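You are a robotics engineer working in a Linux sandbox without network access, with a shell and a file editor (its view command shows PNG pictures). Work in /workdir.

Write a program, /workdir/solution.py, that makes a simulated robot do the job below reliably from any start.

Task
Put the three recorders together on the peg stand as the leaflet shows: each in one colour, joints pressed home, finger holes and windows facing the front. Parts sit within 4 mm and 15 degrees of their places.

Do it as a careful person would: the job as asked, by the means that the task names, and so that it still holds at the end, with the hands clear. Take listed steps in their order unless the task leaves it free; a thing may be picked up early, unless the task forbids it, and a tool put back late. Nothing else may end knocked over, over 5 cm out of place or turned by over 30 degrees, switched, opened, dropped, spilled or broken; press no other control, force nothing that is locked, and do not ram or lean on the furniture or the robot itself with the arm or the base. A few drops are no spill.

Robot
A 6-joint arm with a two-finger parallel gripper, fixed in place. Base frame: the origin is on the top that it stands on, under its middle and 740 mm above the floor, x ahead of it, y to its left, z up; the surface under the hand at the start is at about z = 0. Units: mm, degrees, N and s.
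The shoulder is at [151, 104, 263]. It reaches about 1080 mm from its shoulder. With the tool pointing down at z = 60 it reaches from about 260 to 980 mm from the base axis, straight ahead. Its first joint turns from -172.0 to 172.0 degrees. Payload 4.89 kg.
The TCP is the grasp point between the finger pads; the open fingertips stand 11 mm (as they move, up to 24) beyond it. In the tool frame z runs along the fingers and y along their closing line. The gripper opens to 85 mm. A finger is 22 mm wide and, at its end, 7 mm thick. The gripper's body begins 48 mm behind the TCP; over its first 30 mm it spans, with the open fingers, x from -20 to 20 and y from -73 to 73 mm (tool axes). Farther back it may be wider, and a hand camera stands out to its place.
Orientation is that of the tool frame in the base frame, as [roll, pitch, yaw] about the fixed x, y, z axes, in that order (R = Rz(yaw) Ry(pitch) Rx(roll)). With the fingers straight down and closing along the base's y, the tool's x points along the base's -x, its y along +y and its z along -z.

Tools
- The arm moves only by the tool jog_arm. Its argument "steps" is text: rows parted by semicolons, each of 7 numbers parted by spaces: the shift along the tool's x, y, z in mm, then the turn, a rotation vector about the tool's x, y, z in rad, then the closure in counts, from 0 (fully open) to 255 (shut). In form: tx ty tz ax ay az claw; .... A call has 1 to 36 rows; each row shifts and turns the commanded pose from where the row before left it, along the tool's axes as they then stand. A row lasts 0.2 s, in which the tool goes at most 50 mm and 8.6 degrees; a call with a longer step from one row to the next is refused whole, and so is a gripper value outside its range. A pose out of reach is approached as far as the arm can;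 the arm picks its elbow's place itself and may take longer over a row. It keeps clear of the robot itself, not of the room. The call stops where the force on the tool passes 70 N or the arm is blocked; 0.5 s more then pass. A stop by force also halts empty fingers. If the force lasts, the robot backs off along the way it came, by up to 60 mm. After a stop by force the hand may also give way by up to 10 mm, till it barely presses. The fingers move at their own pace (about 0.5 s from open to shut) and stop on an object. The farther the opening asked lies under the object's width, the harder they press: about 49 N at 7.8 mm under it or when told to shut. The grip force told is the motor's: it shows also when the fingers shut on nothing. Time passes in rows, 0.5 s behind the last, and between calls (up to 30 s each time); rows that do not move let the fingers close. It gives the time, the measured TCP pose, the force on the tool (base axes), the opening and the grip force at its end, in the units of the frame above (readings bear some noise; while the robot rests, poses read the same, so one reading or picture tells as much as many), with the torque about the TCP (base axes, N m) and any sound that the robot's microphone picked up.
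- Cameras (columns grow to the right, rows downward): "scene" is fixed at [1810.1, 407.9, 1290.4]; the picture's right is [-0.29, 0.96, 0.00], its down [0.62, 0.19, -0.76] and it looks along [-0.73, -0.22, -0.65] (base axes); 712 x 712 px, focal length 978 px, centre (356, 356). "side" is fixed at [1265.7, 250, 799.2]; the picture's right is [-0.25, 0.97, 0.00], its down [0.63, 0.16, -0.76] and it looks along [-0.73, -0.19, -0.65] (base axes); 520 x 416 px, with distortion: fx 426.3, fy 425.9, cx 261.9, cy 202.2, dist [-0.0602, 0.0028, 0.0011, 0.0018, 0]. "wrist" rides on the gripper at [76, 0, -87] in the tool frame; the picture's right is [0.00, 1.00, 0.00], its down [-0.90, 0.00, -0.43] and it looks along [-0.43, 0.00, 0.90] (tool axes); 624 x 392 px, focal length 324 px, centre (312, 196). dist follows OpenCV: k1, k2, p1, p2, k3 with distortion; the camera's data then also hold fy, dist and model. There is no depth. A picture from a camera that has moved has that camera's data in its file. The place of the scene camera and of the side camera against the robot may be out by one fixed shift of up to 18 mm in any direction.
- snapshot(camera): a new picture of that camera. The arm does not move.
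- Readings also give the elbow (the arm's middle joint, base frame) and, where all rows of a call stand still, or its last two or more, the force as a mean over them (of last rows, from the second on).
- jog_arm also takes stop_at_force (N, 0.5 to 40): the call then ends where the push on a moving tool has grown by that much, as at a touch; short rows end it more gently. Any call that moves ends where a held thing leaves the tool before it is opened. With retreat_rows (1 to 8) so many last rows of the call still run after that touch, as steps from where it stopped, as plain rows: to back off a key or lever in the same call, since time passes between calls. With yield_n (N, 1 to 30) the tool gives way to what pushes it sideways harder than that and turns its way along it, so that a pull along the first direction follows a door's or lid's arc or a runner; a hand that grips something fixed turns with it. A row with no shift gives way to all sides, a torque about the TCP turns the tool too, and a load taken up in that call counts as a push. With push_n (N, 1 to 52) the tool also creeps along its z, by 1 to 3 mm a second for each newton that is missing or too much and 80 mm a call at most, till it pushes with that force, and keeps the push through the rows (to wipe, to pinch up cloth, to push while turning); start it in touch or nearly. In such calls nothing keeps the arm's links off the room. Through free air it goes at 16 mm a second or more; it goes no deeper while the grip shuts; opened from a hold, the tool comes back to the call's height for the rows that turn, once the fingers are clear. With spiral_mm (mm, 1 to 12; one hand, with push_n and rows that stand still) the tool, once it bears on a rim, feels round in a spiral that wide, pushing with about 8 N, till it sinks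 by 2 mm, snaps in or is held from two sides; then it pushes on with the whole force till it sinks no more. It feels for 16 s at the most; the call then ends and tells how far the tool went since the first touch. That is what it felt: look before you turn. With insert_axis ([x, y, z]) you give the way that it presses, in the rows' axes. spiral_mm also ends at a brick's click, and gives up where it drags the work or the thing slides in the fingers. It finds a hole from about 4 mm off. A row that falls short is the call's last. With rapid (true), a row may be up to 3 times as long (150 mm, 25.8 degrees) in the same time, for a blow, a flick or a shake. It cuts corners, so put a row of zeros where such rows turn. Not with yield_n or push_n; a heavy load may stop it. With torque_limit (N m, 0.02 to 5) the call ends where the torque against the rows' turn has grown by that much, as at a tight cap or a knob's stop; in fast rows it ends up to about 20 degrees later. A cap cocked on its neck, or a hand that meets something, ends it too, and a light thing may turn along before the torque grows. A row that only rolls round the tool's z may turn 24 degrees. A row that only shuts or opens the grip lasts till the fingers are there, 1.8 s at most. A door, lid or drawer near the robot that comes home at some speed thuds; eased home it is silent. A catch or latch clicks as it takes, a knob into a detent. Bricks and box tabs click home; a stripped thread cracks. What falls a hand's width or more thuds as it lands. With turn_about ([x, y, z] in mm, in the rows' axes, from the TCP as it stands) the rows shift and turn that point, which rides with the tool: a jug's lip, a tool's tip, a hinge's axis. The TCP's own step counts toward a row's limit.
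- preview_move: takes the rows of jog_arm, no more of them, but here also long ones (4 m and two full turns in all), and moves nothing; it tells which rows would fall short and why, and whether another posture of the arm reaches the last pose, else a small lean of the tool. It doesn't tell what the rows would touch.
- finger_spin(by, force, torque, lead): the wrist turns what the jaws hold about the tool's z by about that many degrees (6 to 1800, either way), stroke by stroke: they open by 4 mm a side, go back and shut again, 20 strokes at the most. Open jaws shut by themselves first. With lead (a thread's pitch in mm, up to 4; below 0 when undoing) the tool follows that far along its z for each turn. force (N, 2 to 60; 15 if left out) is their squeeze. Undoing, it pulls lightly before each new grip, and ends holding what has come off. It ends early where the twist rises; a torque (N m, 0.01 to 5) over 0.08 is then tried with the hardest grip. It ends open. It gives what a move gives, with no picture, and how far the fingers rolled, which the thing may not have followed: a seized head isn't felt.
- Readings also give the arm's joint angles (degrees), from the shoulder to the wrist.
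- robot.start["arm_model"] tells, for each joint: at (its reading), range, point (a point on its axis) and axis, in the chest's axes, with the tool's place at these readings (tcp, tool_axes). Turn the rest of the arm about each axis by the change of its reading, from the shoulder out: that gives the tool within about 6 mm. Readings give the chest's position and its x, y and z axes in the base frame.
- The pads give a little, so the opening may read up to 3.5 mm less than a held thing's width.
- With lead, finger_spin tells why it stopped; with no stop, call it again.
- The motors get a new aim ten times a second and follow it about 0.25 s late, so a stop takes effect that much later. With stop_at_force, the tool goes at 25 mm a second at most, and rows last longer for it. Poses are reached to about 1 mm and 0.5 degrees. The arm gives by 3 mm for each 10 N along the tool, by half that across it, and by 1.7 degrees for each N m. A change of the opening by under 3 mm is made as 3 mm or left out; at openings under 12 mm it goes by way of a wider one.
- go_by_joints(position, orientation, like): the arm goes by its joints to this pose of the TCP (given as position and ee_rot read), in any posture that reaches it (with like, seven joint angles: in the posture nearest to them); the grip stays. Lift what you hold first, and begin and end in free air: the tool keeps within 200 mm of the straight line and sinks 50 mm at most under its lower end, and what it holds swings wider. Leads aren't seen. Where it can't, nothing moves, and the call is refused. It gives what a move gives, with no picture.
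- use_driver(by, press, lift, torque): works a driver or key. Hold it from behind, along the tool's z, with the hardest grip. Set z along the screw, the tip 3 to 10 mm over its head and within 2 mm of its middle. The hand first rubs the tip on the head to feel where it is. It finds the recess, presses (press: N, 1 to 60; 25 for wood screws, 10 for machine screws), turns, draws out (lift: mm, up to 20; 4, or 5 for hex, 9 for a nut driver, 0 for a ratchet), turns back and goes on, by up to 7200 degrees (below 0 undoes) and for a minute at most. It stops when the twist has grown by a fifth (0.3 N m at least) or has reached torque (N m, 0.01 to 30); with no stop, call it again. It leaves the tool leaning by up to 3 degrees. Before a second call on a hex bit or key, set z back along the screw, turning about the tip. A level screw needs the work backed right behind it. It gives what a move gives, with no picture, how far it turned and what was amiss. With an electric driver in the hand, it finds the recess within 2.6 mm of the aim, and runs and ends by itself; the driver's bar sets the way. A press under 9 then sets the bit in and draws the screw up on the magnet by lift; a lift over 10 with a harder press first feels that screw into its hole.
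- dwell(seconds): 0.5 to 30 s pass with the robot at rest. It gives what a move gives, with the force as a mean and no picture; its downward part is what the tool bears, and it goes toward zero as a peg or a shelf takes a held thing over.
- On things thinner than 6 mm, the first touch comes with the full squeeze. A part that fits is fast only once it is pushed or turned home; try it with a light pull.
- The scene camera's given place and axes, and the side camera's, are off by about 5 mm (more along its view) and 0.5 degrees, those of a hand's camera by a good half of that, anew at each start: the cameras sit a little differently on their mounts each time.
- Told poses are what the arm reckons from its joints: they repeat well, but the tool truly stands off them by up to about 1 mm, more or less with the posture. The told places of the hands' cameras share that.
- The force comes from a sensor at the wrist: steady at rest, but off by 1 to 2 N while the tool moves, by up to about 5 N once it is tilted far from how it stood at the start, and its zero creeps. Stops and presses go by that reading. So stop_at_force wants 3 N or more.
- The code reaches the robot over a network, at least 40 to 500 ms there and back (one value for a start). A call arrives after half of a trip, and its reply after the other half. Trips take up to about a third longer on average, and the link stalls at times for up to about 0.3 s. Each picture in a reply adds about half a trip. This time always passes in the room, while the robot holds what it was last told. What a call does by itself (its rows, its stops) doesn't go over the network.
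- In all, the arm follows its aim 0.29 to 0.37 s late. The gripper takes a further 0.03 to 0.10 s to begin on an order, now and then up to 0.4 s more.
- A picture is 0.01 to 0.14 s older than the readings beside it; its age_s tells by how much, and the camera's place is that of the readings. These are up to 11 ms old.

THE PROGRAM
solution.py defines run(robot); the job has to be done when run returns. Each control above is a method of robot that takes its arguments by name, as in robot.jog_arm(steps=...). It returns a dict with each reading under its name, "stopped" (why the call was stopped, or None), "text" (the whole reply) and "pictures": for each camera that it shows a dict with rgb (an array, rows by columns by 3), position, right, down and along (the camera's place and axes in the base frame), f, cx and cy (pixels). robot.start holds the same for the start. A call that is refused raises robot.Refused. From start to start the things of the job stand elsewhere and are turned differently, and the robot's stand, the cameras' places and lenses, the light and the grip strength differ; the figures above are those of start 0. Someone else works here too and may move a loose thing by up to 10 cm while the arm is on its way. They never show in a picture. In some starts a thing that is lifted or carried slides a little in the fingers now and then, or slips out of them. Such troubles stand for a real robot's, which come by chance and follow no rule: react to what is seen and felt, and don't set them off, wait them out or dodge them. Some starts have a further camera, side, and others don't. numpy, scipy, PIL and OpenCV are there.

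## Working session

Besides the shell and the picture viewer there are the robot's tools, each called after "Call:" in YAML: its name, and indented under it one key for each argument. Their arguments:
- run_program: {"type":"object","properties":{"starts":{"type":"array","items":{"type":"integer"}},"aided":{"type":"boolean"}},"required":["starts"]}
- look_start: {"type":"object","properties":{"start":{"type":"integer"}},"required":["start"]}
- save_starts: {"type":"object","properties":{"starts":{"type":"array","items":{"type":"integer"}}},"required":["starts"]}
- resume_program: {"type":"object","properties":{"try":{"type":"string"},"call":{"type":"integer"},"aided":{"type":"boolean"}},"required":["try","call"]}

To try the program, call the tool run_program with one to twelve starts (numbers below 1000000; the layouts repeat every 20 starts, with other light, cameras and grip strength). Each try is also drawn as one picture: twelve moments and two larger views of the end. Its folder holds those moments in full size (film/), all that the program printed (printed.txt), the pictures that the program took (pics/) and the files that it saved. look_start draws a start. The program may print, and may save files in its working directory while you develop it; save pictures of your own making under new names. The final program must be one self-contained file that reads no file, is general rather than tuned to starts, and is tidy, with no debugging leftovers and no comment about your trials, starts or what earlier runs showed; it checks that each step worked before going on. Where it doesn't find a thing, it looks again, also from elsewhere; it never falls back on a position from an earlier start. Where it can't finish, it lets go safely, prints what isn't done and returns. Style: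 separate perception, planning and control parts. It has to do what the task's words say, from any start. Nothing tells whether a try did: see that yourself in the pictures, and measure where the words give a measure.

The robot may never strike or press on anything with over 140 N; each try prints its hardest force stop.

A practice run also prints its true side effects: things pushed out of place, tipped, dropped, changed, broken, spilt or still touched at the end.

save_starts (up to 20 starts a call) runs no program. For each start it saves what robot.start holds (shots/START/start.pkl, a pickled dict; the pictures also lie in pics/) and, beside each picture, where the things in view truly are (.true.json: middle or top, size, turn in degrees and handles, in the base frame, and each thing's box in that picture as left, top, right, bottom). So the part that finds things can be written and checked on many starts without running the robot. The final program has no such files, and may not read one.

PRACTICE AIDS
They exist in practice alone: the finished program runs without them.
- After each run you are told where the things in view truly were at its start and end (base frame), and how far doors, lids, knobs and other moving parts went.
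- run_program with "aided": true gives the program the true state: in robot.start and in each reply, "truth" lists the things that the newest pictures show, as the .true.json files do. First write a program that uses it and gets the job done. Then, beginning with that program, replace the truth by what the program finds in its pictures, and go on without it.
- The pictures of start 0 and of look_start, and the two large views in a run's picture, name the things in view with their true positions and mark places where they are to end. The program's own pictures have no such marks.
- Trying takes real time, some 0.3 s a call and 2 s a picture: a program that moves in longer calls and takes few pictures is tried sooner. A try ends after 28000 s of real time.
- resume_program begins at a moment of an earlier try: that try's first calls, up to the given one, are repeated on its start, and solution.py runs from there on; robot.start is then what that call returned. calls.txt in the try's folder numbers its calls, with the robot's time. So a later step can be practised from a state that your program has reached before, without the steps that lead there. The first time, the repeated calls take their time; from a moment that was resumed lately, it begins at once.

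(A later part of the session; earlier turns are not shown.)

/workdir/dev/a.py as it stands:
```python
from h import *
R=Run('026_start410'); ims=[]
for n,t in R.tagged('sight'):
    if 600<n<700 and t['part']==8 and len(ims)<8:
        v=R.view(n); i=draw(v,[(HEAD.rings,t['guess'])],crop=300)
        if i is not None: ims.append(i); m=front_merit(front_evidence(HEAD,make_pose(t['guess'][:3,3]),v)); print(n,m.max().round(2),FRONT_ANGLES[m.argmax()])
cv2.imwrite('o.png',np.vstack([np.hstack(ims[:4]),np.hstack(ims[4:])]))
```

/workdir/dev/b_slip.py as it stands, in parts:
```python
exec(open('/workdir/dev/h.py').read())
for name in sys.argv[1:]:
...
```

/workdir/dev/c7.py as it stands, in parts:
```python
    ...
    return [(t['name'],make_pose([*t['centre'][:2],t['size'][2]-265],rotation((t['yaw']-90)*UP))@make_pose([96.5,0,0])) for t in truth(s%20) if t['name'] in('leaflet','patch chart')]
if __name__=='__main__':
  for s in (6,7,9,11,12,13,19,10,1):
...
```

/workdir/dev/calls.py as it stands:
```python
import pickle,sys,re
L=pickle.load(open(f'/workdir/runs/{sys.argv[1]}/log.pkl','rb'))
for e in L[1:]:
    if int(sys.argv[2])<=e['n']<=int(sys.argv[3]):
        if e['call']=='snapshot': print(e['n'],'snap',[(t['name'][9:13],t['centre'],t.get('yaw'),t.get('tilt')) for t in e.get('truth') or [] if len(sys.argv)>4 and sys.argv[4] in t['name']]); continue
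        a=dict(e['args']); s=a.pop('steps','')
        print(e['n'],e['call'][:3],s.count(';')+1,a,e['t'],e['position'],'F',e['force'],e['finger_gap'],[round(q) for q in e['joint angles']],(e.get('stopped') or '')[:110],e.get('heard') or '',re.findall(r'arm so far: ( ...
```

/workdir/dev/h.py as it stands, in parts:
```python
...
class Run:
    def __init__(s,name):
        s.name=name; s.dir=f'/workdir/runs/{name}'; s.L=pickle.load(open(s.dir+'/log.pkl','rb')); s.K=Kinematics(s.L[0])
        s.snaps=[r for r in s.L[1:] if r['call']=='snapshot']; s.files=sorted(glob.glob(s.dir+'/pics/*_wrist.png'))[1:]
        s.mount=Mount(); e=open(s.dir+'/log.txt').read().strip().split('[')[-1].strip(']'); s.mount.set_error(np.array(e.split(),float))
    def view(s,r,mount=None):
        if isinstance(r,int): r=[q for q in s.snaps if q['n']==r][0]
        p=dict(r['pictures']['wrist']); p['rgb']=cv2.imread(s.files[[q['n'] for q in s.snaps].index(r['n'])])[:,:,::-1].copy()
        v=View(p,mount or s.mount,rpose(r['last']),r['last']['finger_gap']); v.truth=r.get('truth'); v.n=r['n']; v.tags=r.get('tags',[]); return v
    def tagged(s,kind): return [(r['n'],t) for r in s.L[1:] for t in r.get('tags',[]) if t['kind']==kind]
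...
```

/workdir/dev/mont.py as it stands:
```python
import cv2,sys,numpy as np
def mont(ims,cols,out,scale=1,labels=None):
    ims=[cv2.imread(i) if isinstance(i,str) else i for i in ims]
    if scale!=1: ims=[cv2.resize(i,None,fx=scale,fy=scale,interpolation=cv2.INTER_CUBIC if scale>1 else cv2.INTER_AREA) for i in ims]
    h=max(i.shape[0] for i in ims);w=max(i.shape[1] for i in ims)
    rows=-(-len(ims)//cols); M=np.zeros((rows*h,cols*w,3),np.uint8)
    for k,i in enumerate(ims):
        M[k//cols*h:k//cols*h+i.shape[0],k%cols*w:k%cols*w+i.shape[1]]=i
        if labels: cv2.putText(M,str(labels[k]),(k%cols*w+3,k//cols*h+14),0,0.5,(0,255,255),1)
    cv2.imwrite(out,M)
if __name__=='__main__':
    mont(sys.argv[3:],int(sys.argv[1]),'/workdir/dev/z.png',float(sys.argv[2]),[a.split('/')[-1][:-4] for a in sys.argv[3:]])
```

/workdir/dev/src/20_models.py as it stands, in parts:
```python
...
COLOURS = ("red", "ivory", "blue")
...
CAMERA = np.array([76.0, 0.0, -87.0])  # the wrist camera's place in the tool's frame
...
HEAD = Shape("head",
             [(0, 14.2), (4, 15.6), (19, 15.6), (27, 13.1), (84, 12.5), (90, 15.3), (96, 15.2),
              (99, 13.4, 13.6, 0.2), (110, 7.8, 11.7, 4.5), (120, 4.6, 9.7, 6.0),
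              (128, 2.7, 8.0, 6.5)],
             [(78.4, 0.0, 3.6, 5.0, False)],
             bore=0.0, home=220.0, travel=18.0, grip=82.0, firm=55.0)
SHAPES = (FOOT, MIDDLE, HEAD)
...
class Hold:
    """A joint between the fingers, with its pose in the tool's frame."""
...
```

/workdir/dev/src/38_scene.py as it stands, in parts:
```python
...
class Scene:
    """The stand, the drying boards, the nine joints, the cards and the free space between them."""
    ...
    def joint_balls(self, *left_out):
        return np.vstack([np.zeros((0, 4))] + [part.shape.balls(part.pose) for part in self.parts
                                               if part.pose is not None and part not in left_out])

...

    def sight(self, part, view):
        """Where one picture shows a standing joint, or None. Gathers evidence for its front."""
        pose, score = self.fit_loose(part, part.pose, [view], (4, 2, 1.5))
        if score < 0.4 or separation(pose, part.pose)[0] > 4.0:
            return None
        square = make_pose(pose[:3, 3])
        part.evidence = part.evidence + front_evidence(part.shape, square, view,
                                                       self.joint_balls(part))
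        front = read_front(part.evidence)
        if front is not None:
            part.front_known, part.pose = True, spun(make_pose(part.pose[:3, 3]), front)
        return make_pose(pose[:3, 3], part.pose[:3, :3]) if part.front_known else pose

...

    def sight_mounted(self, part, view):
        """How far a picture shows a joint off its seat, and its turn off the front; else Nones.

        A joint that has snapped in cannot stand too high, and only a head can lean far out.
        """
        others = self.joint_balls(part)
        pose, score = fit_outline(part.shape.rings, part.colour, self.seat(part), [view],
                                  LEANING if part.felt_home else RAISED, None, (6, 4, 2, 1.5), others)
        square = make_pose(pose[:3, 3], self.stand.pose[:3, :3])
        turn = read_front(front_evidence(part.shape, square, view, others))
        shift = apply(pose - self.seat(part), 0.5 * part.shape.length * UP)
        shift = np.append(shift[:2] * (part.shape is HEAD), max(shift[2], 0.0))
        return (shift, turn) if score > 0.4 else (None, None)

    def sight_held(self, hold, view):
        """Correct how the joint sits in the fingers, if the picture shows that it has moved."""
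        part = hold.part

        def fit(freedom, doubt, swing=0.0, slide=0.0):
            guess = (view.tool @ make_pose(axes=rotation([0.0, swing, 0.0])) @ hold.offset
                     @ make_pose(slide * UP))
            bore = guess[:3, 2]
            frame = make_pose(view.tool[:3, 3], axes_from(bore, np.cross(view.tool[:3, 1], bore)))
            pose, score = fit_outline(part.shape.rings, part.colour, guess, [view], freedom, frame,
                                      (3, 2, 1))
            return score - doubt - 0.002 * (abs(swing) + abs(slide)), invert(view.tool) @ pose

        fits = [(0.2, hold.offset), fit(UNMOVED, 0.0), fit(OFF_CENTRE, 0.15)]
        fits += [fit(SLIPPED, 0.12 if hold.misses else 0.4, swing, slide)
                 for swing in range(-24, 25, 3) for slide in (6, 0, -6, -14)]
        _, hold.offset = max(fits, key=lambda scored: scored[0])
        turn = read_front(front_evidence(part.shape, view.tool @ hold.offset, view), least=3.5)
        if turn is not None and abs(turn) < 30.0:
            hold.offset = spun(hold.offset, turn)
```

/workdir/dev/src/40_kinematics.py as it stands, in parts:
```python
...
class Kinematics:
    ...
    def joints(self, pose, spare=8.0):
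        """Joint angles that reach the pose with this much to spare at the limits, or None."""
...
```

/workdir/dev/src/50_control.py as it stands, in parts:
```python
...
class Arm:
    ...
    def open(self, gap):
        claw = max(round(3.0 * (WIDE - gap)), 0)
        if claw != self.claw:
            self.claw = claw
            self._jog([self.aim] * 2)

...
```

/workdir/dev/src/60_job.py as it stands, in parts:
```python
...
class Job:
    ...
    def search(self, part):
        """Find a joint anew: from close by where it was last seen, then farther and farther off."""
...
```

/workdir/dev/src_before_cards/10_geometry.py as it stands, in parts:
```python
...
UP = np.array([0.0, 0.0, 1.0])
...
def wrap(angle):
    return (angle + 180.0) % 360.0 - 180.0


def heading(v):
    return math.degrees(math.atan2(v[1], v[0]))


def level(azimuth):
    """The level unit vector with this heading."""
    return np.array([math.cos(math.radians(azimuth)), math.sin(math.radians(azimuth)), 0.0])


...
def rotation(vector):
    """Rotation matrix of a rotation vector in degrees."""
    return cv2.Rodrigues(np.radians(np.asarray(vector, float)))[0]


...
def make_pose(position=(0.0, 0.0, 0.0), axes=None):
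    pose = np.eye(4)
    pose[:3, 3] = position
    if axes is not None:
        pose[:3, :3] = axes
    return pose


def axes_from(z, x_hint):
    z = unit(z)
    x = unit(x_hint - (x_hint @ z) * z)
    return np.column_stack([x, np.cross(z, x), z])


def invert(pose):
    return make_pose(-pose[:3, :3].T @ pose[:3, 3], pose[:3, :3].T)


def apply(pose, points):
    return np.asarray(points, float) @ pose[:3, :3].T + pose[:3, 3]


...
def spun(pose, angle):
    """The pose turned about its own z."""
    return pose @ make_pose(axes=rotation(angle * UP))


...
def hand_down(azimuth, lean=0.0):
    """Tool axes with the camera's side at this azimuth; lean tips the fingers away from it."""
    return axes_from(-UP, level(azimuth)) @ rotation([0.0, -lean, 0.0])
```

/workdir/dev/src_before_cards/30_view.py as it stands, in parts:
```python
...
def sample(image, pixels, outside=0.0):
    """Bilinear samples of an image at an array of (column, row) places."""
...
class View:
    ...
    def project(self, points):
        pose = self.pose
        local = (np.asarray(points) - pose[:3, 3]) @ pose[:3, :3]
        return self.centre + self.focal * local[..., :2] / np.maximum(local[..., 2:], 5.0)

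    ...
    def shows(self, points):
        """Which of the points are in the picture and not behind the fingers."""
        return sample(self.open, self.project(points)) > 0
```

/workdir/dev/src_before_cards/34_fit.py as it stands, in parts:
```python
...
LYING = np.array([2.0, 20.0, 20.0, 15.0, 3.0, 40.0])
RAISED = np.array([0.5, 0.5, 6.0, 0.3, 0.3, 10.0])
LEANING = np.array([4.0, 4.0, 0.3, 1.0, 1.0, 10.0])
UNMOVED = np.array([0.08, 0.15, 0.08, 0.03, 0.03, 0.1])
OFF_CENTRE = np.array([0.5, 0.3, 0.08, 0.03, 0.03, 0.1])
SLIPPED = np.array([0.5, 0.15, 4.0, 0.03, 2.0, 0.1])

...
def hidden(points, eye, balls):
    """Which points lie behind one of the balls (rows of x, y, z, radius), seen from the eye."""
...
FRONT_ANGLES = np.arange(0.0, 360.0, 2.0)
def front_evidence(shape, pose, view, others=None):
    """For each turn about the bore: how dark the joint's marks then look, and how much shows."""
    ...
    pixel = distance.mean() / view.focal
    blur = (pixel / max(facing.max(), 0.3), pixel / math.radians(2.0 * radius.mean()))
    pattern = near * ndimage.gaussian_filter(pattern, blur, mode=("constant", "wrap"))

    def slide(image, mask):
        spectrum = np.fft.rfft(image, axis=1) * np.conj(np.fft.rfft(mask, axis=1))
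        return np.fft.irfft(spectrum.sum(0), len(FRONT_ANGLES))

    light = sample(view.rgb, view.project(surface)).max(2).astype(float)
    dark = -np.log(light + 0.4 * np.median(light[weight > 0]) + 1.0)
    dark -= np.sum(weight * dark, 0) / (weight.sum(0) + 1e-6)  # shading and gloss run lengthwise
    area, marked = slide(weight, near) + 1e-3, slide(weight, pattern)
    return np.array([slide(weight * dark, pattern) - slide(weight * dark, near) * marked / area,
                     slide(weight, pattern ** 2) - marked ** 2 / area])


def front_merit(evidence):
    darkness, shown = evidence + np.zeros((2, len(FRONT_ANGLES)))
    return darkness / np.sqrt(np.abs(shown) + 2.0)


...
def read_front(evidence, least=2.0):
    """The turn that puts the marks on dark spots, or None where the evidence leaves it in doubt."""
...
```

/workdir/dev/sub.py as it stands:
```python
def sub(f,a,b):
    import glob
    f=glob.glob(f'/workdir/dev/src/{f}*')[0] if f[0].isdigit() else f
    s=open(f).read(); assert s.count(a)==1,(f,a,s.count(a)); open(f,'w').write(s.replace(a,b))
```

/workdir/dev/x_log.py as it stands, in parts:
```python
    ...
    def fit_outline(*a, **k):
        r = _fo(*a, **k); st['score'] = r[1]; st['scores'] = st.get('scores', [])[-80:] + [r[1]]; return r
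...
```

View /workdir/dev/o.png

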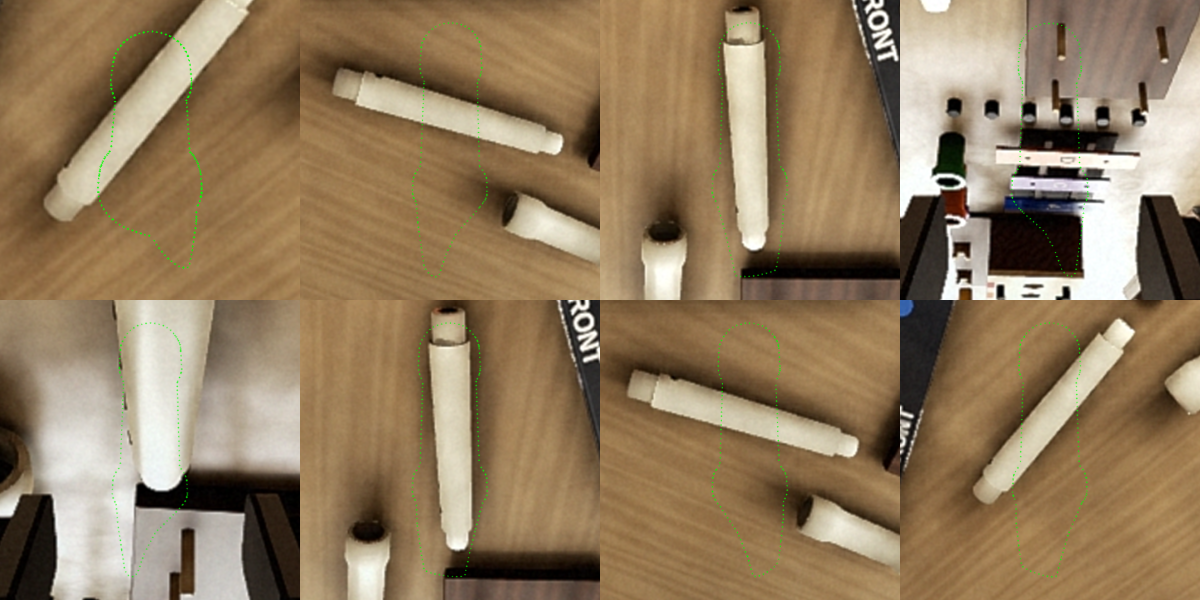

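```bash
cd /workdir/dev; ls ../runs/026_start410/pics/*_wrist.png | wc -l; ls ../runs/026_start410/pics/ | head -12 | tr '\n' ' '; ls ../runs/026_start410/pics/ | tail -6| tr '\n' ' '; grep -c snapshot ../runs/026_start410/calls.txt; ls ../runs/026_start21/pics/*_wrist.png | wc -l;  grep -c snapshot ../runs/026_start21/calls.txt; python calls.py 026_start304 136 147 | cut -c1-150; df -h /workdir | tail -1
```

```text
325
000_scene.json 000_scene.png 000_side.json 000_side.png 000_wrist.json 000_wrist.png 003_wrist.json 003_wrist.png 005_wrist.json 005_wrist.png 008_wrist.json 008_wrist.png 989_wrist.json 989_wrist.png 991_wrist.json 991_wrist.png 993_wrist.json 993_wrist.png 324
115
114
136 jog 2 {} 353.0 [535.0, -405.2, 77.3] F [-0.3, 1.2, 1.6] 27.5 [-53, 35, 0, 102, 138, 90, -151]   []
137 jog 5 {} 354.9 [534.8, -405.1, 77.3] F [0.4, -0.2, 0.9] 27.5 [-53, 35, 0, 102, 138, 90, -175]   []
138 jog 1 {'stop_at_force': 25.0} 356.1 [534.8, -405.1, 77.3] F [-0.1, 0.5, 3.5] 27.5 [-53, 35, 0, 102, 138, 90, -175]   []
139 jog 2 {} 357.4 [534.8, -405.1, 77.3] F [-1.7, 2.4, 10.7] 27.5 [-53, 35, 0, 102, 138, 90, -175]   []
140 jog 2 {} 358.7 [534.9, -405.1, 77.2] F [-3.2, 4.0, 18.0] 27.5 [-53, 35, 0, 102, 138, 90, -175]   []
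141 jog 2 {} 360.0 [534.9, -405.1, 77.2] F [-4.9, 6.0, 25.2] 27.5 [-53, 35, 0, 102, 138, 90, -175]   []
142 jog 3 {} 361.5 [534.9, -405.1, 77.2] F [-1.3, 1.6, 8.2] 27.5 [-53, 35, 0, 102, 138, 90, -175]   []
143 jog 2 {} 362.8 [534.9, -405.1, 77.2] F [-0.2, 0.4, 3.6] 27.5 [-53, 35, 0, 102, 138, 90, -175]   []
144 jog 2 {} 364.3 [534.6, -405.3, 76.4] F [0.4, -0.6, 1.1] 45.9 [-53, 36, 0, 102, 138, 90, -175]   []
145 jog 4 {} 366.0 [534.7, -405.4, 120.3] F [-0.1, -0.5, 0.8] 45.9 [-53, 31, 0, 101, 132, 90, -175]   []
146 jog 2 {} 369.0 [534.6, -405.4, 120.1] F [-0.1, -0.6, 0.9] 45.9 [-53, 31, 0, 101, 132, 90, -175]   []
147 jog 2 {} 370.7 [534.6, -405.4, 120.1] F [0.0, -0.2, 0.7] 85.3 [-53, 31, 0, 101, 132, 90, -175]   []
/dev/vda        252G  4.7G   77G   6% /
```

```bash
cd /workdir/dev; export OMP_NUM_THREADS=1 OPENBLAS_NUM_THREADS=1; nproc; python - <<'E'
from sub import sub
sub('h.py',"sorted(glob.glob(s.dir+'/pics/*_wrist.png'))[1:]","sorted(glob.glob(s.dir+'/pics/*_wrist.png'),key=lambda f:int(f.split('/')[-1].split('_')[0]))[1:]")
E
python a.py; cat > b_twist.py <<'E'
import re,glob,numpy as np,sys
D={}
for f in sorted(glob.glob('/workdir/runs/0[123]*/log.txt')):
    if re.search(r'026_start[23]\d\d',f) or int(f.split('/')[-2][:3])<13: continue
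    last={}
    for l in open(f):
        m=re.search(r'held (\w+) (\w+) .*-> ERR\[(.*?)\] y(\S+)',l)
        if m: last[m[1],m[2]]=float(m[4])
        m=re.search(r'mounted (\w+) (\w+) .*ERR\[(.*?)\] y(\S+)',l)
        if m and (m[1],m[2]) in last: D.setdefault(m[2],[]).append((last.pop((m[1],m[2])),float(m[4]),f.split('/')[-2],m[1]))
for k,v in D.items():
    a=np.array([x[:2] for x in v]); print(k,len(a),'held sd',a[:,0].std().round(1),'after sd',a[:,1].std().round(1),'change sd',(a[:,1]-a[:,0]).std().round(1)); print([x for x in v if abs(x[1])>5])
E
python b_twist.py
```

```text
1
607 0.07 46.0
610 0.0 166.0
612 0.04 192.0
614 0.28 10.0
617 0.32 262.0
619 0.14 238.0
621 0.1 162.0
623 0.22 290.0
foot 84 held sd 4.0 after sd 4.1 change sd 0.9
[(8.0, 8.0, '013_start23', 'blue'), (15.0, 15.0, '014_start26', 'blue'), (-15.0, -15.0, '014_start35', 'blue'), (13.0, 14.0, '024_start31', 'blue'), (-17.0, -17.0, '024_start39', 'blue')]
middle 84 held sd 2.8 after sd 3.1 change sd 1.4
[(-8.0, -8.0, '013_start23', 'ivory'), (7.0, 7.0, '013_start24', 'blue'), (-6.0, -7.0, '024_start20', 'blue'), (6.0, 6.0, '024_start39', 'ivory'), (-15.0, -16.0, '026_start406', 'blue'), (-2.0, -11.0, '026_start517', 'blue')]
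head 80 held sd 1.8 after sd 2.2 change sd 1.1
[(5.0, 6.0, '013_start24', 'ivory'), (2.0, 7.0, '024_start23', 'ivory')]
```

View /workdir/dev/o.png

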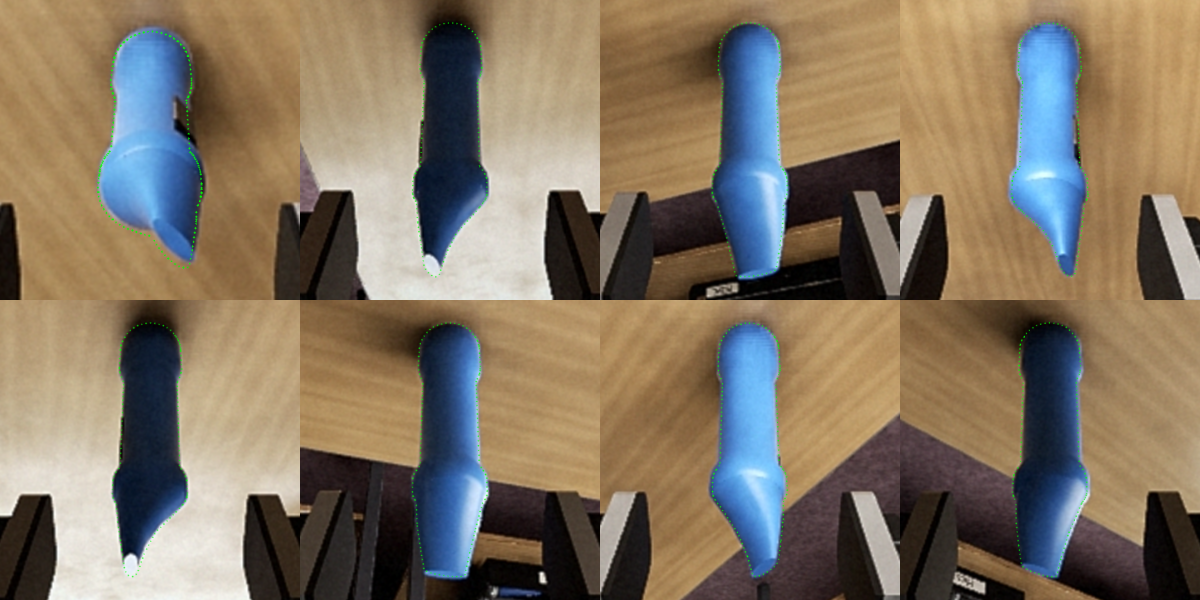

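```bash
cd /workdir/dev; export OMP_NUM_THREADS=1 OPENBLAS_NUM_THREADS=1; cat > a.py <<'E'
from h import *
R=Run('026_start410')
for n,t in R.tagged('sight'):
    if 600<n<640 and t['part']==8:
        r=[q for q in R.snaps if q['n']==n][0]; d=np.array(r['pictures']['wrist']['position'])-t['guess'][:3,3]-[0,0,78]
        print(n,round(heading(d)),d.round(),r['last']['joint angles'])
K=R.K; target=np.array([755,-96,78.])
for az in range(-45,46,15):
  o=[]
  for el,tip in ((40,0),(50,0),(60,0),(60,15)):
    axes = hand_down(az, 62.0 - el - tip); eye = target + 230 * (math.cos(math.radians(el)) * level(az)+ math.sin(math.radians(el)) * UP)
    j=K.joints(make_pose(eye - axes @ CAMERA, axes),-20); o.append(None if j is None else j.round().astype(int).tolist())
  print(az,o)
E
python a.py; cat src/30_view.py | sed -n 1,101p
```

```text
607 56 [ 64.  96. 200.] [-15.6, 36.8, 0.0, 78.4, 114.5, 91.6, 108.2]
610 -95 [ -16. -178.  147.] [-31.6, 39.1, 0.0, 77.8, 106.7, 70.3, -118.3]
612 159 [-165.   65.  149.] [-18.1, 23.7, 0.0, 114.0, 159.5, 91.4, 3.7]
614 83 [ 22. 175. 149.] [-5.6, 38.8, 0.0, 80.7, 118.4, 111.6, 92.5]
617 -82 [  25. -176.  147.] [-30.0, 43.4, 0.0, 69.0, 98.3, 72.7, -130.2]
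619 -164 [-171.  -50.  148.] [-28.7, 23.7, 0.0, 112.1, 151.5, 74.7, -42.6]
621 123 [-96. 149. 149.] [-8.8, 28.9, 0.0, 102.8, 146.4, 106.3, 47.1]
623 -138 [-132. -119.  148.] [-32.6, 27.4, 0.0, 102.6, 135.9, 68.8, -73.5]
625 79 [ 34. 172. 149.] [-5.7, 40.1, 0.0, 78.0, 115.4, 111.7, 96.8]
628 -106 [ -49. -171.  148.] [-32.5, 35.7, 0.0, 84.8, 113.9, 68.9, -107.5]
631 -2 [ 77.  -3. 271.] [-19.0, 30.9, 0.0, 77.5, 108.3, 89.8, 163.1]
633 0 [ 78.   1. 172.] [-18.9, 36.5, 0.0, 84.2, 120.5, 89.8, 161.0]
-45 [[-24, 55, 46, 80, 82, -160], [-22, 46, 62, 96, 85, -158], [-20, 39, 75, 112, 89, -155], [-19, 38, 84, 134, 96, -155]]
-30 [[-21, 59, 38, 75, 87, -172], [-20, 48, 58, 94, 88, -171], [-20, 39, 74, 111, 90, -170], [-19, 38, 83, 135, 92, -169]]
-15 [[-18, 61, 34, 73, 91, 177], [-18, 49, 56, 93, 91, 177], [-19, 40, 73, 111, 90, 176], [-19, 38, 83, 135, 89, 176]]
0 [[-15, 61, 35, 74, 96, 166], [-16, 49, 57, 94, 93, 164], [-18, 40, 73, 111, 91, 162], [-19, 38, 83, 134, 86, 162]]
15 [[-13, 58, 40, 78, 100, 154], [-15, 48, 59, 96, 96, 151], [-17, 39, 74, 111, 91, 148], [-19, 38, 83, 132, 83, 147]]
30 [[-10, 55, 47, 85, 104, 142], [-13, 46, 62, 99, 98, 138], [-16, 39, 75, 112, 91, 134], [-18, 38, 84, 130, 80, 132]]
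45 [[-8, 50, 56, 93, 107, 129], [-12, 43, 67, 104, 100, 124], [-16, 38, 77, 114, 92, 119], [-18, 37, 84, 127, 78, 117]]
# ======================================================================================
# Perception
# ======================================================================================


def ramp(value, zero, one):
    return np.clip((value - zero) / (one - zero), 0.0, 1.0)


def sample(image, pixels, outside=0.0):
    """Bilinear samples of an image at an array of (column, row) places."""
    flat = np.asarray(pixels, np.float32).reshape(-1, 2)
    padded = np.zeros((-(-max(len(flat), 1) // 256) * 256, 2), np.float32)
    padded[:len(flat)] = flat
    values = cv2.remap(image, padded.reshape(-1, 256, 2), None, cv2.INTER_LINEAR,
                       borderMode=cv2.BORDER_CONSTANT, borderValue=(outside,) * 4)
    values = values.reshape((-1,) + image.shape[2:])[:len(flat)]
    return values.reshape(np.shape(pixels)[:-1] + image.shape[2:])


def fill_hull(mask, pixels, value=1):
    hull = cv2.convexHull(np.round(np.clip(pixels, -4000, 4000) * 8).astype(np.int32))
    cv2.fillConvexPoly(mask, hull, value, shift=3)


def chroma(rgb):
    """Log ratios red to green and green to blue, and the brightness."""
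    logs = np.log(np.asarray(rgb, np.float32) + 4.0)
    return logs[..., 0] - logs[..., 1], logs[..., 1] - logs[..., 2], np.max(rgb, -1)


def colour_maps(rgb):
    """For each colour, how well each pixel suits it (0 to 1). Ivory also lets pale wood pass."""
    a, b, light = chroma(cv2.GaussianBlur(rgb.astype(np.float32), (0, 0), 0.7))
    return {
        "red": ramp(a - 0.6 * np.abs(b), 0.37, 0.58) * ramp(light, 15, 35),
        "blue": ramp(-a - b, 0.18, 0.45) * ramp(-a, 0.02, 0.16) * ramp(-b, -0.05, 0.08)
        * ramp(light, 15, 35),
        "ivory": ramp(np.abs(a - 0.5 * b), 0.17, 0.1) * ramp(b, -0.12, -0.04) * ramp(b, 0.7, 0.55)
        * ramp(light, 40, 65),
        "brown": ramp(a - 0.6 * b, 0.02, 0.08) * ramp(a - 0.6 * b, 0.75, 0.55) * ramp(b, 0.0, 0.08)
        * ramp(light, 160, 125),
        "paper": ramp(b - np.percentile(b, 80), -0.1, -0.17) * ramp(np.abs(a - 0.08), 0.3, 0.2)
        * ramp(light, 55, 80),
    }


class Mount:
    """How the wrist camera sits off its told place: a shift and a turn, in its own axes."""

    def __init__(self):
        self.error = np.zeros(6)
        self.correction = np.eye(4)

    def set_error(self, error):
        self.error = np.array(error)
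        self.correction = make_pose(error[:3], rotation(error[3:]))


class View:
    """One picture of the wrist camera, with the pose and opening of the hand that took it."""

    def __init__(self, picture, mount, tool, gap):
        self.rgb = picture["rgb"]
        self.mount, self.tool, self.gap = mount, tool, gap
        self.told = make_pose(picture["position"], np.column_stack(
            [picture["right"], picture["down"], picture["along"]]))
        self.focal = float(picture["f"])
        self.centre = np.array([picture["cx"], picture["cy"]]) - 0.5
        self.open = np.zeros(self.rgb.shape[:2], np.uint8)
        self.open[2:-2, 2:-2] = 1
        for low, high in hand_boxes(gap)[:8]:
            grow = np.array([3.0, 2.5, 3.0])
            fill_hull(self.open, self.project(apply(tool, box_corners(low - grow, high + grow))), 0)
        self.tint = colour_maps(self.rgb)
        self.dots = 0  # how many of the stand's dots it shows

    @property
    def pose(self):
        return self.told @ self.mount.correction

    @property
    def position(self):
        return self.pose[:3, 3]

    def project(self, points):
        pose = self.pose
        local = (np.asarray(points) - pose[:3, 3]) @ pose[:3, :3]
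        return self.centre + self.focal * local[..., :2] / np.maximum(local[..., 2:], 5.0)

    def on_level(self, pixels, height):
        """Where the rays through these pixels meet a level plane."""
        pose = self.pose
        rays = ((np.asarray(pixels) - self.centre) / self.focal) @ pose[:3, :2].T + pose[:3, 2]
        return pose[:3, 3] + rays * (height - pose[2, 3]) / np.minimum(rays[..., 2:], -0.05)

    def shows(self, points):
        """Which of the points are in the picture and not behind the fingers."""
        return sample(self.open, self.project(points)) > 0
```

```bash
cd /workdir/dev; export OMP_NUM_THREADS=1 OPENBLAS_NUM_THREADS=1; cat > b_turn.py <<'E'
exec(open('/workdir/dev/h.py').read())
def one(name):
    R=Run(name); o=[]
    for n,t in R.tagged('mounted'):
        v=R.view(n); S=Scene(); p=S.parts[t['part']]
        for a,b in zip(S.parts,t['parts']): a.pose=b
        c=[q for q in v.truth if p.shape.name+' joint' in q['name'] and np.linalg.norm(p.middle-q['centre'])<5]
        if not c: continue
        true=wrap(c[0]['yaw']-90-heading(p.pose[:3,0])); oth=S.joint_balls(p)
        f,s=fit_outline(p.shape.rings,p.colour,p.pose,[v],LEANING,None,(6,4,2,1.5),oth)
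        g,s2=fit_outline(p.shape.rings,p.colour,p.pose,[v],np.array([.3,.3,.3,.3,.3,10]),None,(3,2,1.5),oth)
        side=wrap(heading(v.position-p.middle)-heading(p.pose[:3,0]))
        r=[SHAPES.index(p.shape),COLOURS.index(p.colour),side,s,np.linalg.norm(v.position-p.middle)]
        for pose in (make_pose(f[:3,3],p.pose[:3,:3]),make_pose(f[:3,3],axes_from(f[:3,2],p.pose[:3,0])),make_pose(g[:3,3],axes_from(g[:3,2],p.pose[:3,0])),p.pose):
            x=read_front(front_evidence(p.shape,pose,v,oth)); r.append(np.nan if x is None else x-true)
        o.append(r+[int(name.split('start')[1]),n])
    return o
if __name__=='__main__':
    A=np.vstack([one(a.split('/')[-1]) for a in sys.argv[1:]]); pickle.dump(A,open('res.pkl','wb'))
    for i in range(3):
        B=A[A[:,0]==i][:,5:9]; print(SHAPES[i].name,len(B),'none',np.isnan(B).sum(0),'mean',np.nanmean(B,0),'sd',np.nanstd(B,0),'p95',np.nanpercentile(abs(B),95,axis=0),'max',np.nanmax(abs(B),0))
E
time python b_turn.py ../runs/024_start* ../runs/026_start{21,115,112,318,406,517,400}
```

```text
foot 218 none [27 28 25 24] mean [-0.66 -0.73 -0.03  0.74] sd [2.13 2.01 1.48 2.05] p95 [4.61 4.07 2.79 4.87] max [5.22 5.33 3.5  6.16]
middle 187 none [61 60  0  0] mean [-2.39 -1.65 -1.06 -0.52] sd [3.34 2.41 1.74 2.01] p95 [8.78 5.91 4.09 4.31] max [12.25  8.82  4.96  6.66]
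head 86 none [5 0 6 6] mean [-1.26 -0.97 -0.59 -0.32] sd [2.37 1.52 1.26 1.93] p95 [5.7  3.71 2.76 3.91] max [7.81 4.4  4.69 5.65]
real	0m51.785s
user	0m43.875s
sys	0m4.428s
```

```bash
cd /workdir/dev; export OMP_NUM_THREADS=1 OPENBLAS_NUM_THREADS=1; cp -r src src_026; cat > e.py <<'E'
from sub import sub
sub('34','''RAISED = np.array(''','''SEATED = np.array([0.3, 0.3, 0.3, 0.3, 0.3, 10.0])
RAISED = np.array(''')
sub('34','''SLIPPED = np.array([0.5, 0.15, 4.0, 0.03, 2.0, 0.1])''','''SLID = np.array([0.2, 0.15, 0.6, 0.03, 0.1, 0.1])
SWUNG = np.array([0.5, 0.15, 2.0, 0.03, 2.0, 0.1])''')
sub('34','''    light = sample(view.rgb, view.project(surface)).max(2).astype(float)
''','''    colours = sample(view.rgb, view.project(surface)).astype(float)
    light = colours[..., np.argmax(colours[weight > 0].sum(0))]
''')
s=open('src/38_scene.py').read()
i=s.index('    def sight_mounted(')
s=s[:i]+'''    def sight_mounted(self, part, view):
        """How far a picture shows a joint off its seat, and its turn off the front; else Nones.

        A joint that has snapped in cannot stand too high, and only a head can lean far out.
        """
        others, seat = self.joint_balls(part), self.seat(part)
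        freedom = RAISED if not part.felt_home else LEANING if part.shape is HEAD else SEATED
        pose, score = fit_outline(part.shape.rings, part.colour, seat, [view], freedom, None,
                                  (6, 4, 2, 1.5), others)
        square = make_pose(pose[:3, 3], axes_from(pose[:3, 2], seat[:3, 0]))
        turn = read_front(front_evidence(part.shape, square, view, others))
        shift = apply(pose - seat, 0.5 * part.shape.length * UP)
        shift = np.append(shift[:2] * (part.shape is HEAD), max(shift[2], 0.0))
        return (shift, turn) if score > 0.4 else (None, None)

    def sight_held(self, hold, view):
        """Correct how the joint sits in the fingers, if its outline and marks show it moved."""
        shape, colour = hold.part.shape, hold.part.colour

        def fit(freedom, doubt, swing=0.0, slide=0.0):
            guess = (view.tool @ make_pose(axes=rotation([0.0, swing, 0.0])) @ hold.offset
                     @ make_pose(slide * UP))
            bore = guess[:3, 2]
            frame = make_pose(view.tool[:3, 3], axes_from(bore, np.cross(view.tool[:3, 1], bore)))
            pose, score = fit_outline(shape.rings, colour, guess, [view], freedom, frame, (3, 2, 1))
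            return score - doubt - 0.002 * (abs(swing) + abs(slide)), pose

        if not view.shows(apply(view.tool @ hold.offset, shape.spine(10.0))).mean() > 0.3:
            return
        fits = [fit(UNMOVED, 0.0), fit(OFF_CENTRE, 0.15)]
        fits += [fit(SLID, 0.15, slide=slide) for slide in range(-46, 11, 2)]
        fits += [fit(SWUNG, 0.2 if hold.misses else 0.45, swing, slide)
                 for swing in range(-24, 25, 3) for slide in range(-15, 6, 5)]
        fits = [(0.2, view.tool @ hold.offset)] + [each for each in fits if each[0] > 0.2]
        evidence = [front_evidence(shape, pose, view) for _, pose in fits]
        marks = np.array([front_merit(each)[np.abs(wrap(FRONT_ANGLES)) < 30.0].max() for each in evidence])
        best = np.argmax([score for score, _ in fits] + 0.8 * marks / max(marks.max(), 5.0))
        hold.offset = invert(view.tool) @ fits[best][1]
        turn = read_front(evidence[best], least=3.5)
        if turn is not None and abs(turn) < 30.0:
            hold.offset = spun(hold.offset, turn)


'''
open('src/38_scene.py','w').write(s)
sub('38','''    def sight(self, part, view):''','''    def covers(self, view, part):
        """Whether the picture has a free sight of the place where the joint is thought to be."""
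        spine = apply(part.pose, part.shape.spine(10.0))
        return np.mean(view.shows(spine) & ~hidden(spine, view.position, self.joint_balls(part))) > 0.4

    def sight(self, part, view):''')
E
python e.py; cat > b_held.py <<'E'
exec(open('/workdir/dev/h.py').read())
def one(name):
    R=Run(name); o=[]
    for n,t in R.tagged('held'):
        v=R.view(n); S=Scene(); p=S.parts[t['part']]; p.pose=np.eye(4)
        h=Hold(p,t['guess'].copy()); t0=time.time(); S.sight_held(h,v); dt=time.time()-t0; E=[]
        for off in (t['guess'],t['offset'],h.offset):
            pose=v.tool@off; m=apply(pose,p.shape.length/2*UP)
            c=min([q for q in v.truth if p.shape.name+' joint' in q['name']],key=lambda q:np.linalg.norm(m-q['centre']))
            E.append([np.hypot(*(m-c['centre'])[:2]),(m-c['centre'])[2],wrap(heading(pose[:3,0])-c['yaw']+90)*(c['tilt']<20)])
        vis=v.shows(apply(v.tool@t['guess'],p.shape.spine(10.))).mean()
        E=np.array(E)
        if (abs(E)>[1.6,2,5.5]).any() or vis<.4: print(name,n,p,*E.round(1),f'vis{vis:.2f} {dt:.1f}s',flush=True)
        o.append(E)
    return o
if __name__=='__main__':
    A=np.vstack([one(a.split('/')[-1]) for a in sys.argv[1:]]); print(len(A),np.percentile(abs(A),[50,90],axis=0))
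E
time python b_held.py ../runs/024_start* ../runs/026_start{21,115,112,406,517,400,410,518}
```

```text
024_start20 233 blue middle joint [ 0.7 -0.1 -0.6] [ 0.7 -0.1 -6.1] [ 0.7  2.  -6.6] vis0.89 0.8s
024_start22 101 ivory foot joint [  1.1  -1.4 -12.1] [ 0.8  1.5 -2.4] [ 1.1  4.7 -2.4] vis1.00 0.7s
024_start22 210 ivory middle joint [  0.5  -0.1 -12.8] [ 0.5 -0.1 -0.4] [ 0.4  4.  -0.2] vis0.89 0.8s
024_start22 329 ivory head joint [ 1.6  2.5 -1.1] [ 1.6  2.5 -1.1] [ 1.6  2.5 -1.1] vis1.00 0.8s
024_start22 407 blue head joint [2.1 1.3 2. ] [2.1 1.3 2. ] [2.1 1.3 2. ] vis0.93 0.8s
024_start22 431 blue head joint [ 0.9 -0.3 -8.1] [ 0.9 -0.3 -0. ] [ 0.9 -0.3 -0.1] vis0.93 0.9s
024_start23 229 ivory head joint [ 2.3  2.5 -8.7] [ 2.3  2.5 -8.7] [ 2.3  2.5 -8.7] vis0.86 0.9s
024_start23 322 ivory middle joint [ 0.6 -0.  64.3] [ 0.6 -0.  64.3] [ 0.6 -0.  64.3] vis0.72 1.1s
024_start25 198 red middle joint [ 0.6 -2.2  3. ] [ 0.6 -2.2 -1.1] [ 0.6 -0.2 -0.6] vis0.89 1.1s
024_start25 242 ivory middle joint [ 1.1 -0.1 12.2] [ 1.1 -0.1  1.2] [ 1.1 -0.1  1.5] vis0.89 1.0s
024_start25 276 blue middle joint [ 0.5 -0.1  6. ] [ 0.5 -0.1  1. ] [ 0.5 -0.1  1.2] vis0.89 0.9s
024_start25 412 ivory head joint [ 2.9  0.2 -2.9] [ 2.9  0.2 -2.9] [ 2.9  0.2 -2.9] vis0.86 1.2s
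024_start27 201 ivory head joint [ 1.5  2.7 -4.9] [ 1.5  2.7 -4.9] [ 1.5  2.7 -4.9] vis1.00 0.9s
024_start28 301 blue head joint [1.2 0.4 5.1] [ 0.7  0.4 -0.6] [ 1.1 -3.9 -0.8] vis0.93 0.9s
024_start29 421 ivory head joint [ 0.2 -0.2  0.9] [ 0.3 -0.2 -0.3] [ 0.3 -2.2 -0.2] vis0.86 0.8s
024_start31 69 red foot joint [ 0.5 11.   3.4] [0.6 1.1 2.8] [0.5 0.6 2.9] vis1.00 0.7s
024_start31 138 blue foot joint [ 0.2 -0.8 13.5] [ 0.3 -0.8 13.5] [ 0.2  0.6 13.5] vis1.00 0.7s
024_start31 186 red middle joint [ 1.   0.1 -0.2] [1.  0.1 4.6] [0.9 2.1 1.4] vis0.94 1.0s
024_start31 257 blue middle joint [0.7 4.9 0.9] [1.  4.9 0.9] [0.7 0.9 0.4] vis0.94 0.9s
024_start31 384 ivory head joint [1.3 2.9 0. ] [ 1.1 -7.1  0. ] [ 1.2 -7.3  0. ] vis0.43 0.4s
024_start31 421 ivory head joint [ 1.7 -0.2 18. ] [ 1.7 -0.2 18. ] [ 1.7 -0.2 18. ] vis0.79 0.8s
024_start31 447 ivory head joint [0.9 0.1 1.2] [ 0.9  0.1 -0.8] [ 0.8 -2.2 -0.7] vis0.93 0.9s
024_start39 178 blue foot joint [  1.1  -0.6 -16.9] [  0.3  -0.5 -16.9] [  1.1  -0.5 -16.9] vis1.00 0.8s
024_start39 239 ivory head joint [ 1.6  1.3 -6.1] [ 1.6  1.3 -6.1] [ 1.6  1.3 -6.1] vis1.00 1.1s
024_start39 293 ivory middle joint [ 1.  -0.2  6.1] [ 1.  -0.2  6.1] [ 1.  -0.2  6.1] vis0.89 1.1s
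024_start39 324 blue middle joint [ 0.6 -0.6 -6.9] [ 0.6 -0.6 -0.1] [ 0.6 -0.6  1.1] vis0.94 1.2s
026_start21 144 blue foot joint [ 0.7  0.4 -5.9] [ 0.7  0.3 -5.9] [ 0.7  0.3 -5.9] vis1.00 0.7s
026_start21 244 blue middle joint [ 0.2 -0.4 -0.6] [ 1.6 -8.7 -0.6] [ 0.2 -0.4 -0.5] vis0.89 0.9s
026_start21 259 blue middle joint [ 1.6 -8.   0. ] [ 1.6 -8.   0. ] [ 1.6 -2.  -1. ] vis0.94 0.9s
026_start21 417 ivory head joint [ 0.3  0.3 -0.1] [ 0.3  0.3 -0.1] [ 0.2 -7.4 -0.1] vis0.93 0.5s
026_start406 127 red foot joint [  0.4   0.5 -84.1] [  0.4   0.5 -84.2] [  0.4   0.5 -84.2] vis1.00 0.8s
026_start406 324 ivory middle joint [ 0.4  5.2 -1.3] [ 0.5  5.2 -1.3] [ 0.4  1.3 -0.6] vis0.89 1.0s
026_start406 354 blue middle joint [  0.8  43.5 -15.4] [  0.8  43.5 -15.4] [ 0.7  0.6 -2.4] vis0.89 1.0s
026_start517 132 ivory foot joint [  0.2   0.1 128.9] [  0.2   0.1 128.9] [  0.3   0.1 128.9] vis1.00 0.8s
026_start517 480 blue head joint [ 0.4 -0.8 -6.1] [ 0.4 -0.8 -0. ] [ 0.4 -0.8  0.2] vis0.86 0.9s
026_start400 95 red foot joint [   0.4   -0.  -120.9] [   0.4    0.  -120.9] [   0.4   -0.  -120.9] vis1.00 0.8s
026_start400 372 ivory middle joint [ 0.6 -0.1 52.1] [ 0.6 -0.1 52.1] [ 0.6 -0.1 52.1] vis0.78 1.1s
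026_start410 160 blue foot joint [ 1.8 -4.   2.4] [1.4 2.7 2.4] [1.6 2.5 2.4] vis1.00 0.6s
026_start410 501 red head joint [ 0.3 -0.5  7.3] [ 0.2 -0.5 -0.7] [ 0.2 -0.5 -1.5] vis0.93 0.8s
026_start410 823 blue head joint [ 1.  -0.  -1.2] [ 1.  -0.   0.9] [ 0.9 -2.   0.4] vis0.86 0.8s
026_start410 915 ivory middle joint [  0.9   0.8 105.9] [  0.9   0.8 105.9] [  0.9   0.8 105.9] vis0.56 0.9s
026_start410 1142 ivory head joint [ 0.3 -0.4  0.6] [ 0.3 -0.4 -1.1] [ 0.3 -2.4 -1.1] vis0.86 0.9s
026_start518 620 red middle joint [0.6 1.2 0.9] [  0.7 -12.8   0.9] [  0.6 -18.8   4.1] vis0.72 0.5s
210 [[[0.62 0.25 1.08]
  [0.63 0.25 1.38]
  [0.61 0.34 1.45]]

 [[1.07 0.88 5.93]
  [1.05 0.95 4.14]
  [1.09 1.86 4.31]]]
real	3m9.397s
user	3m2.454s
sys	0m0.585s
```

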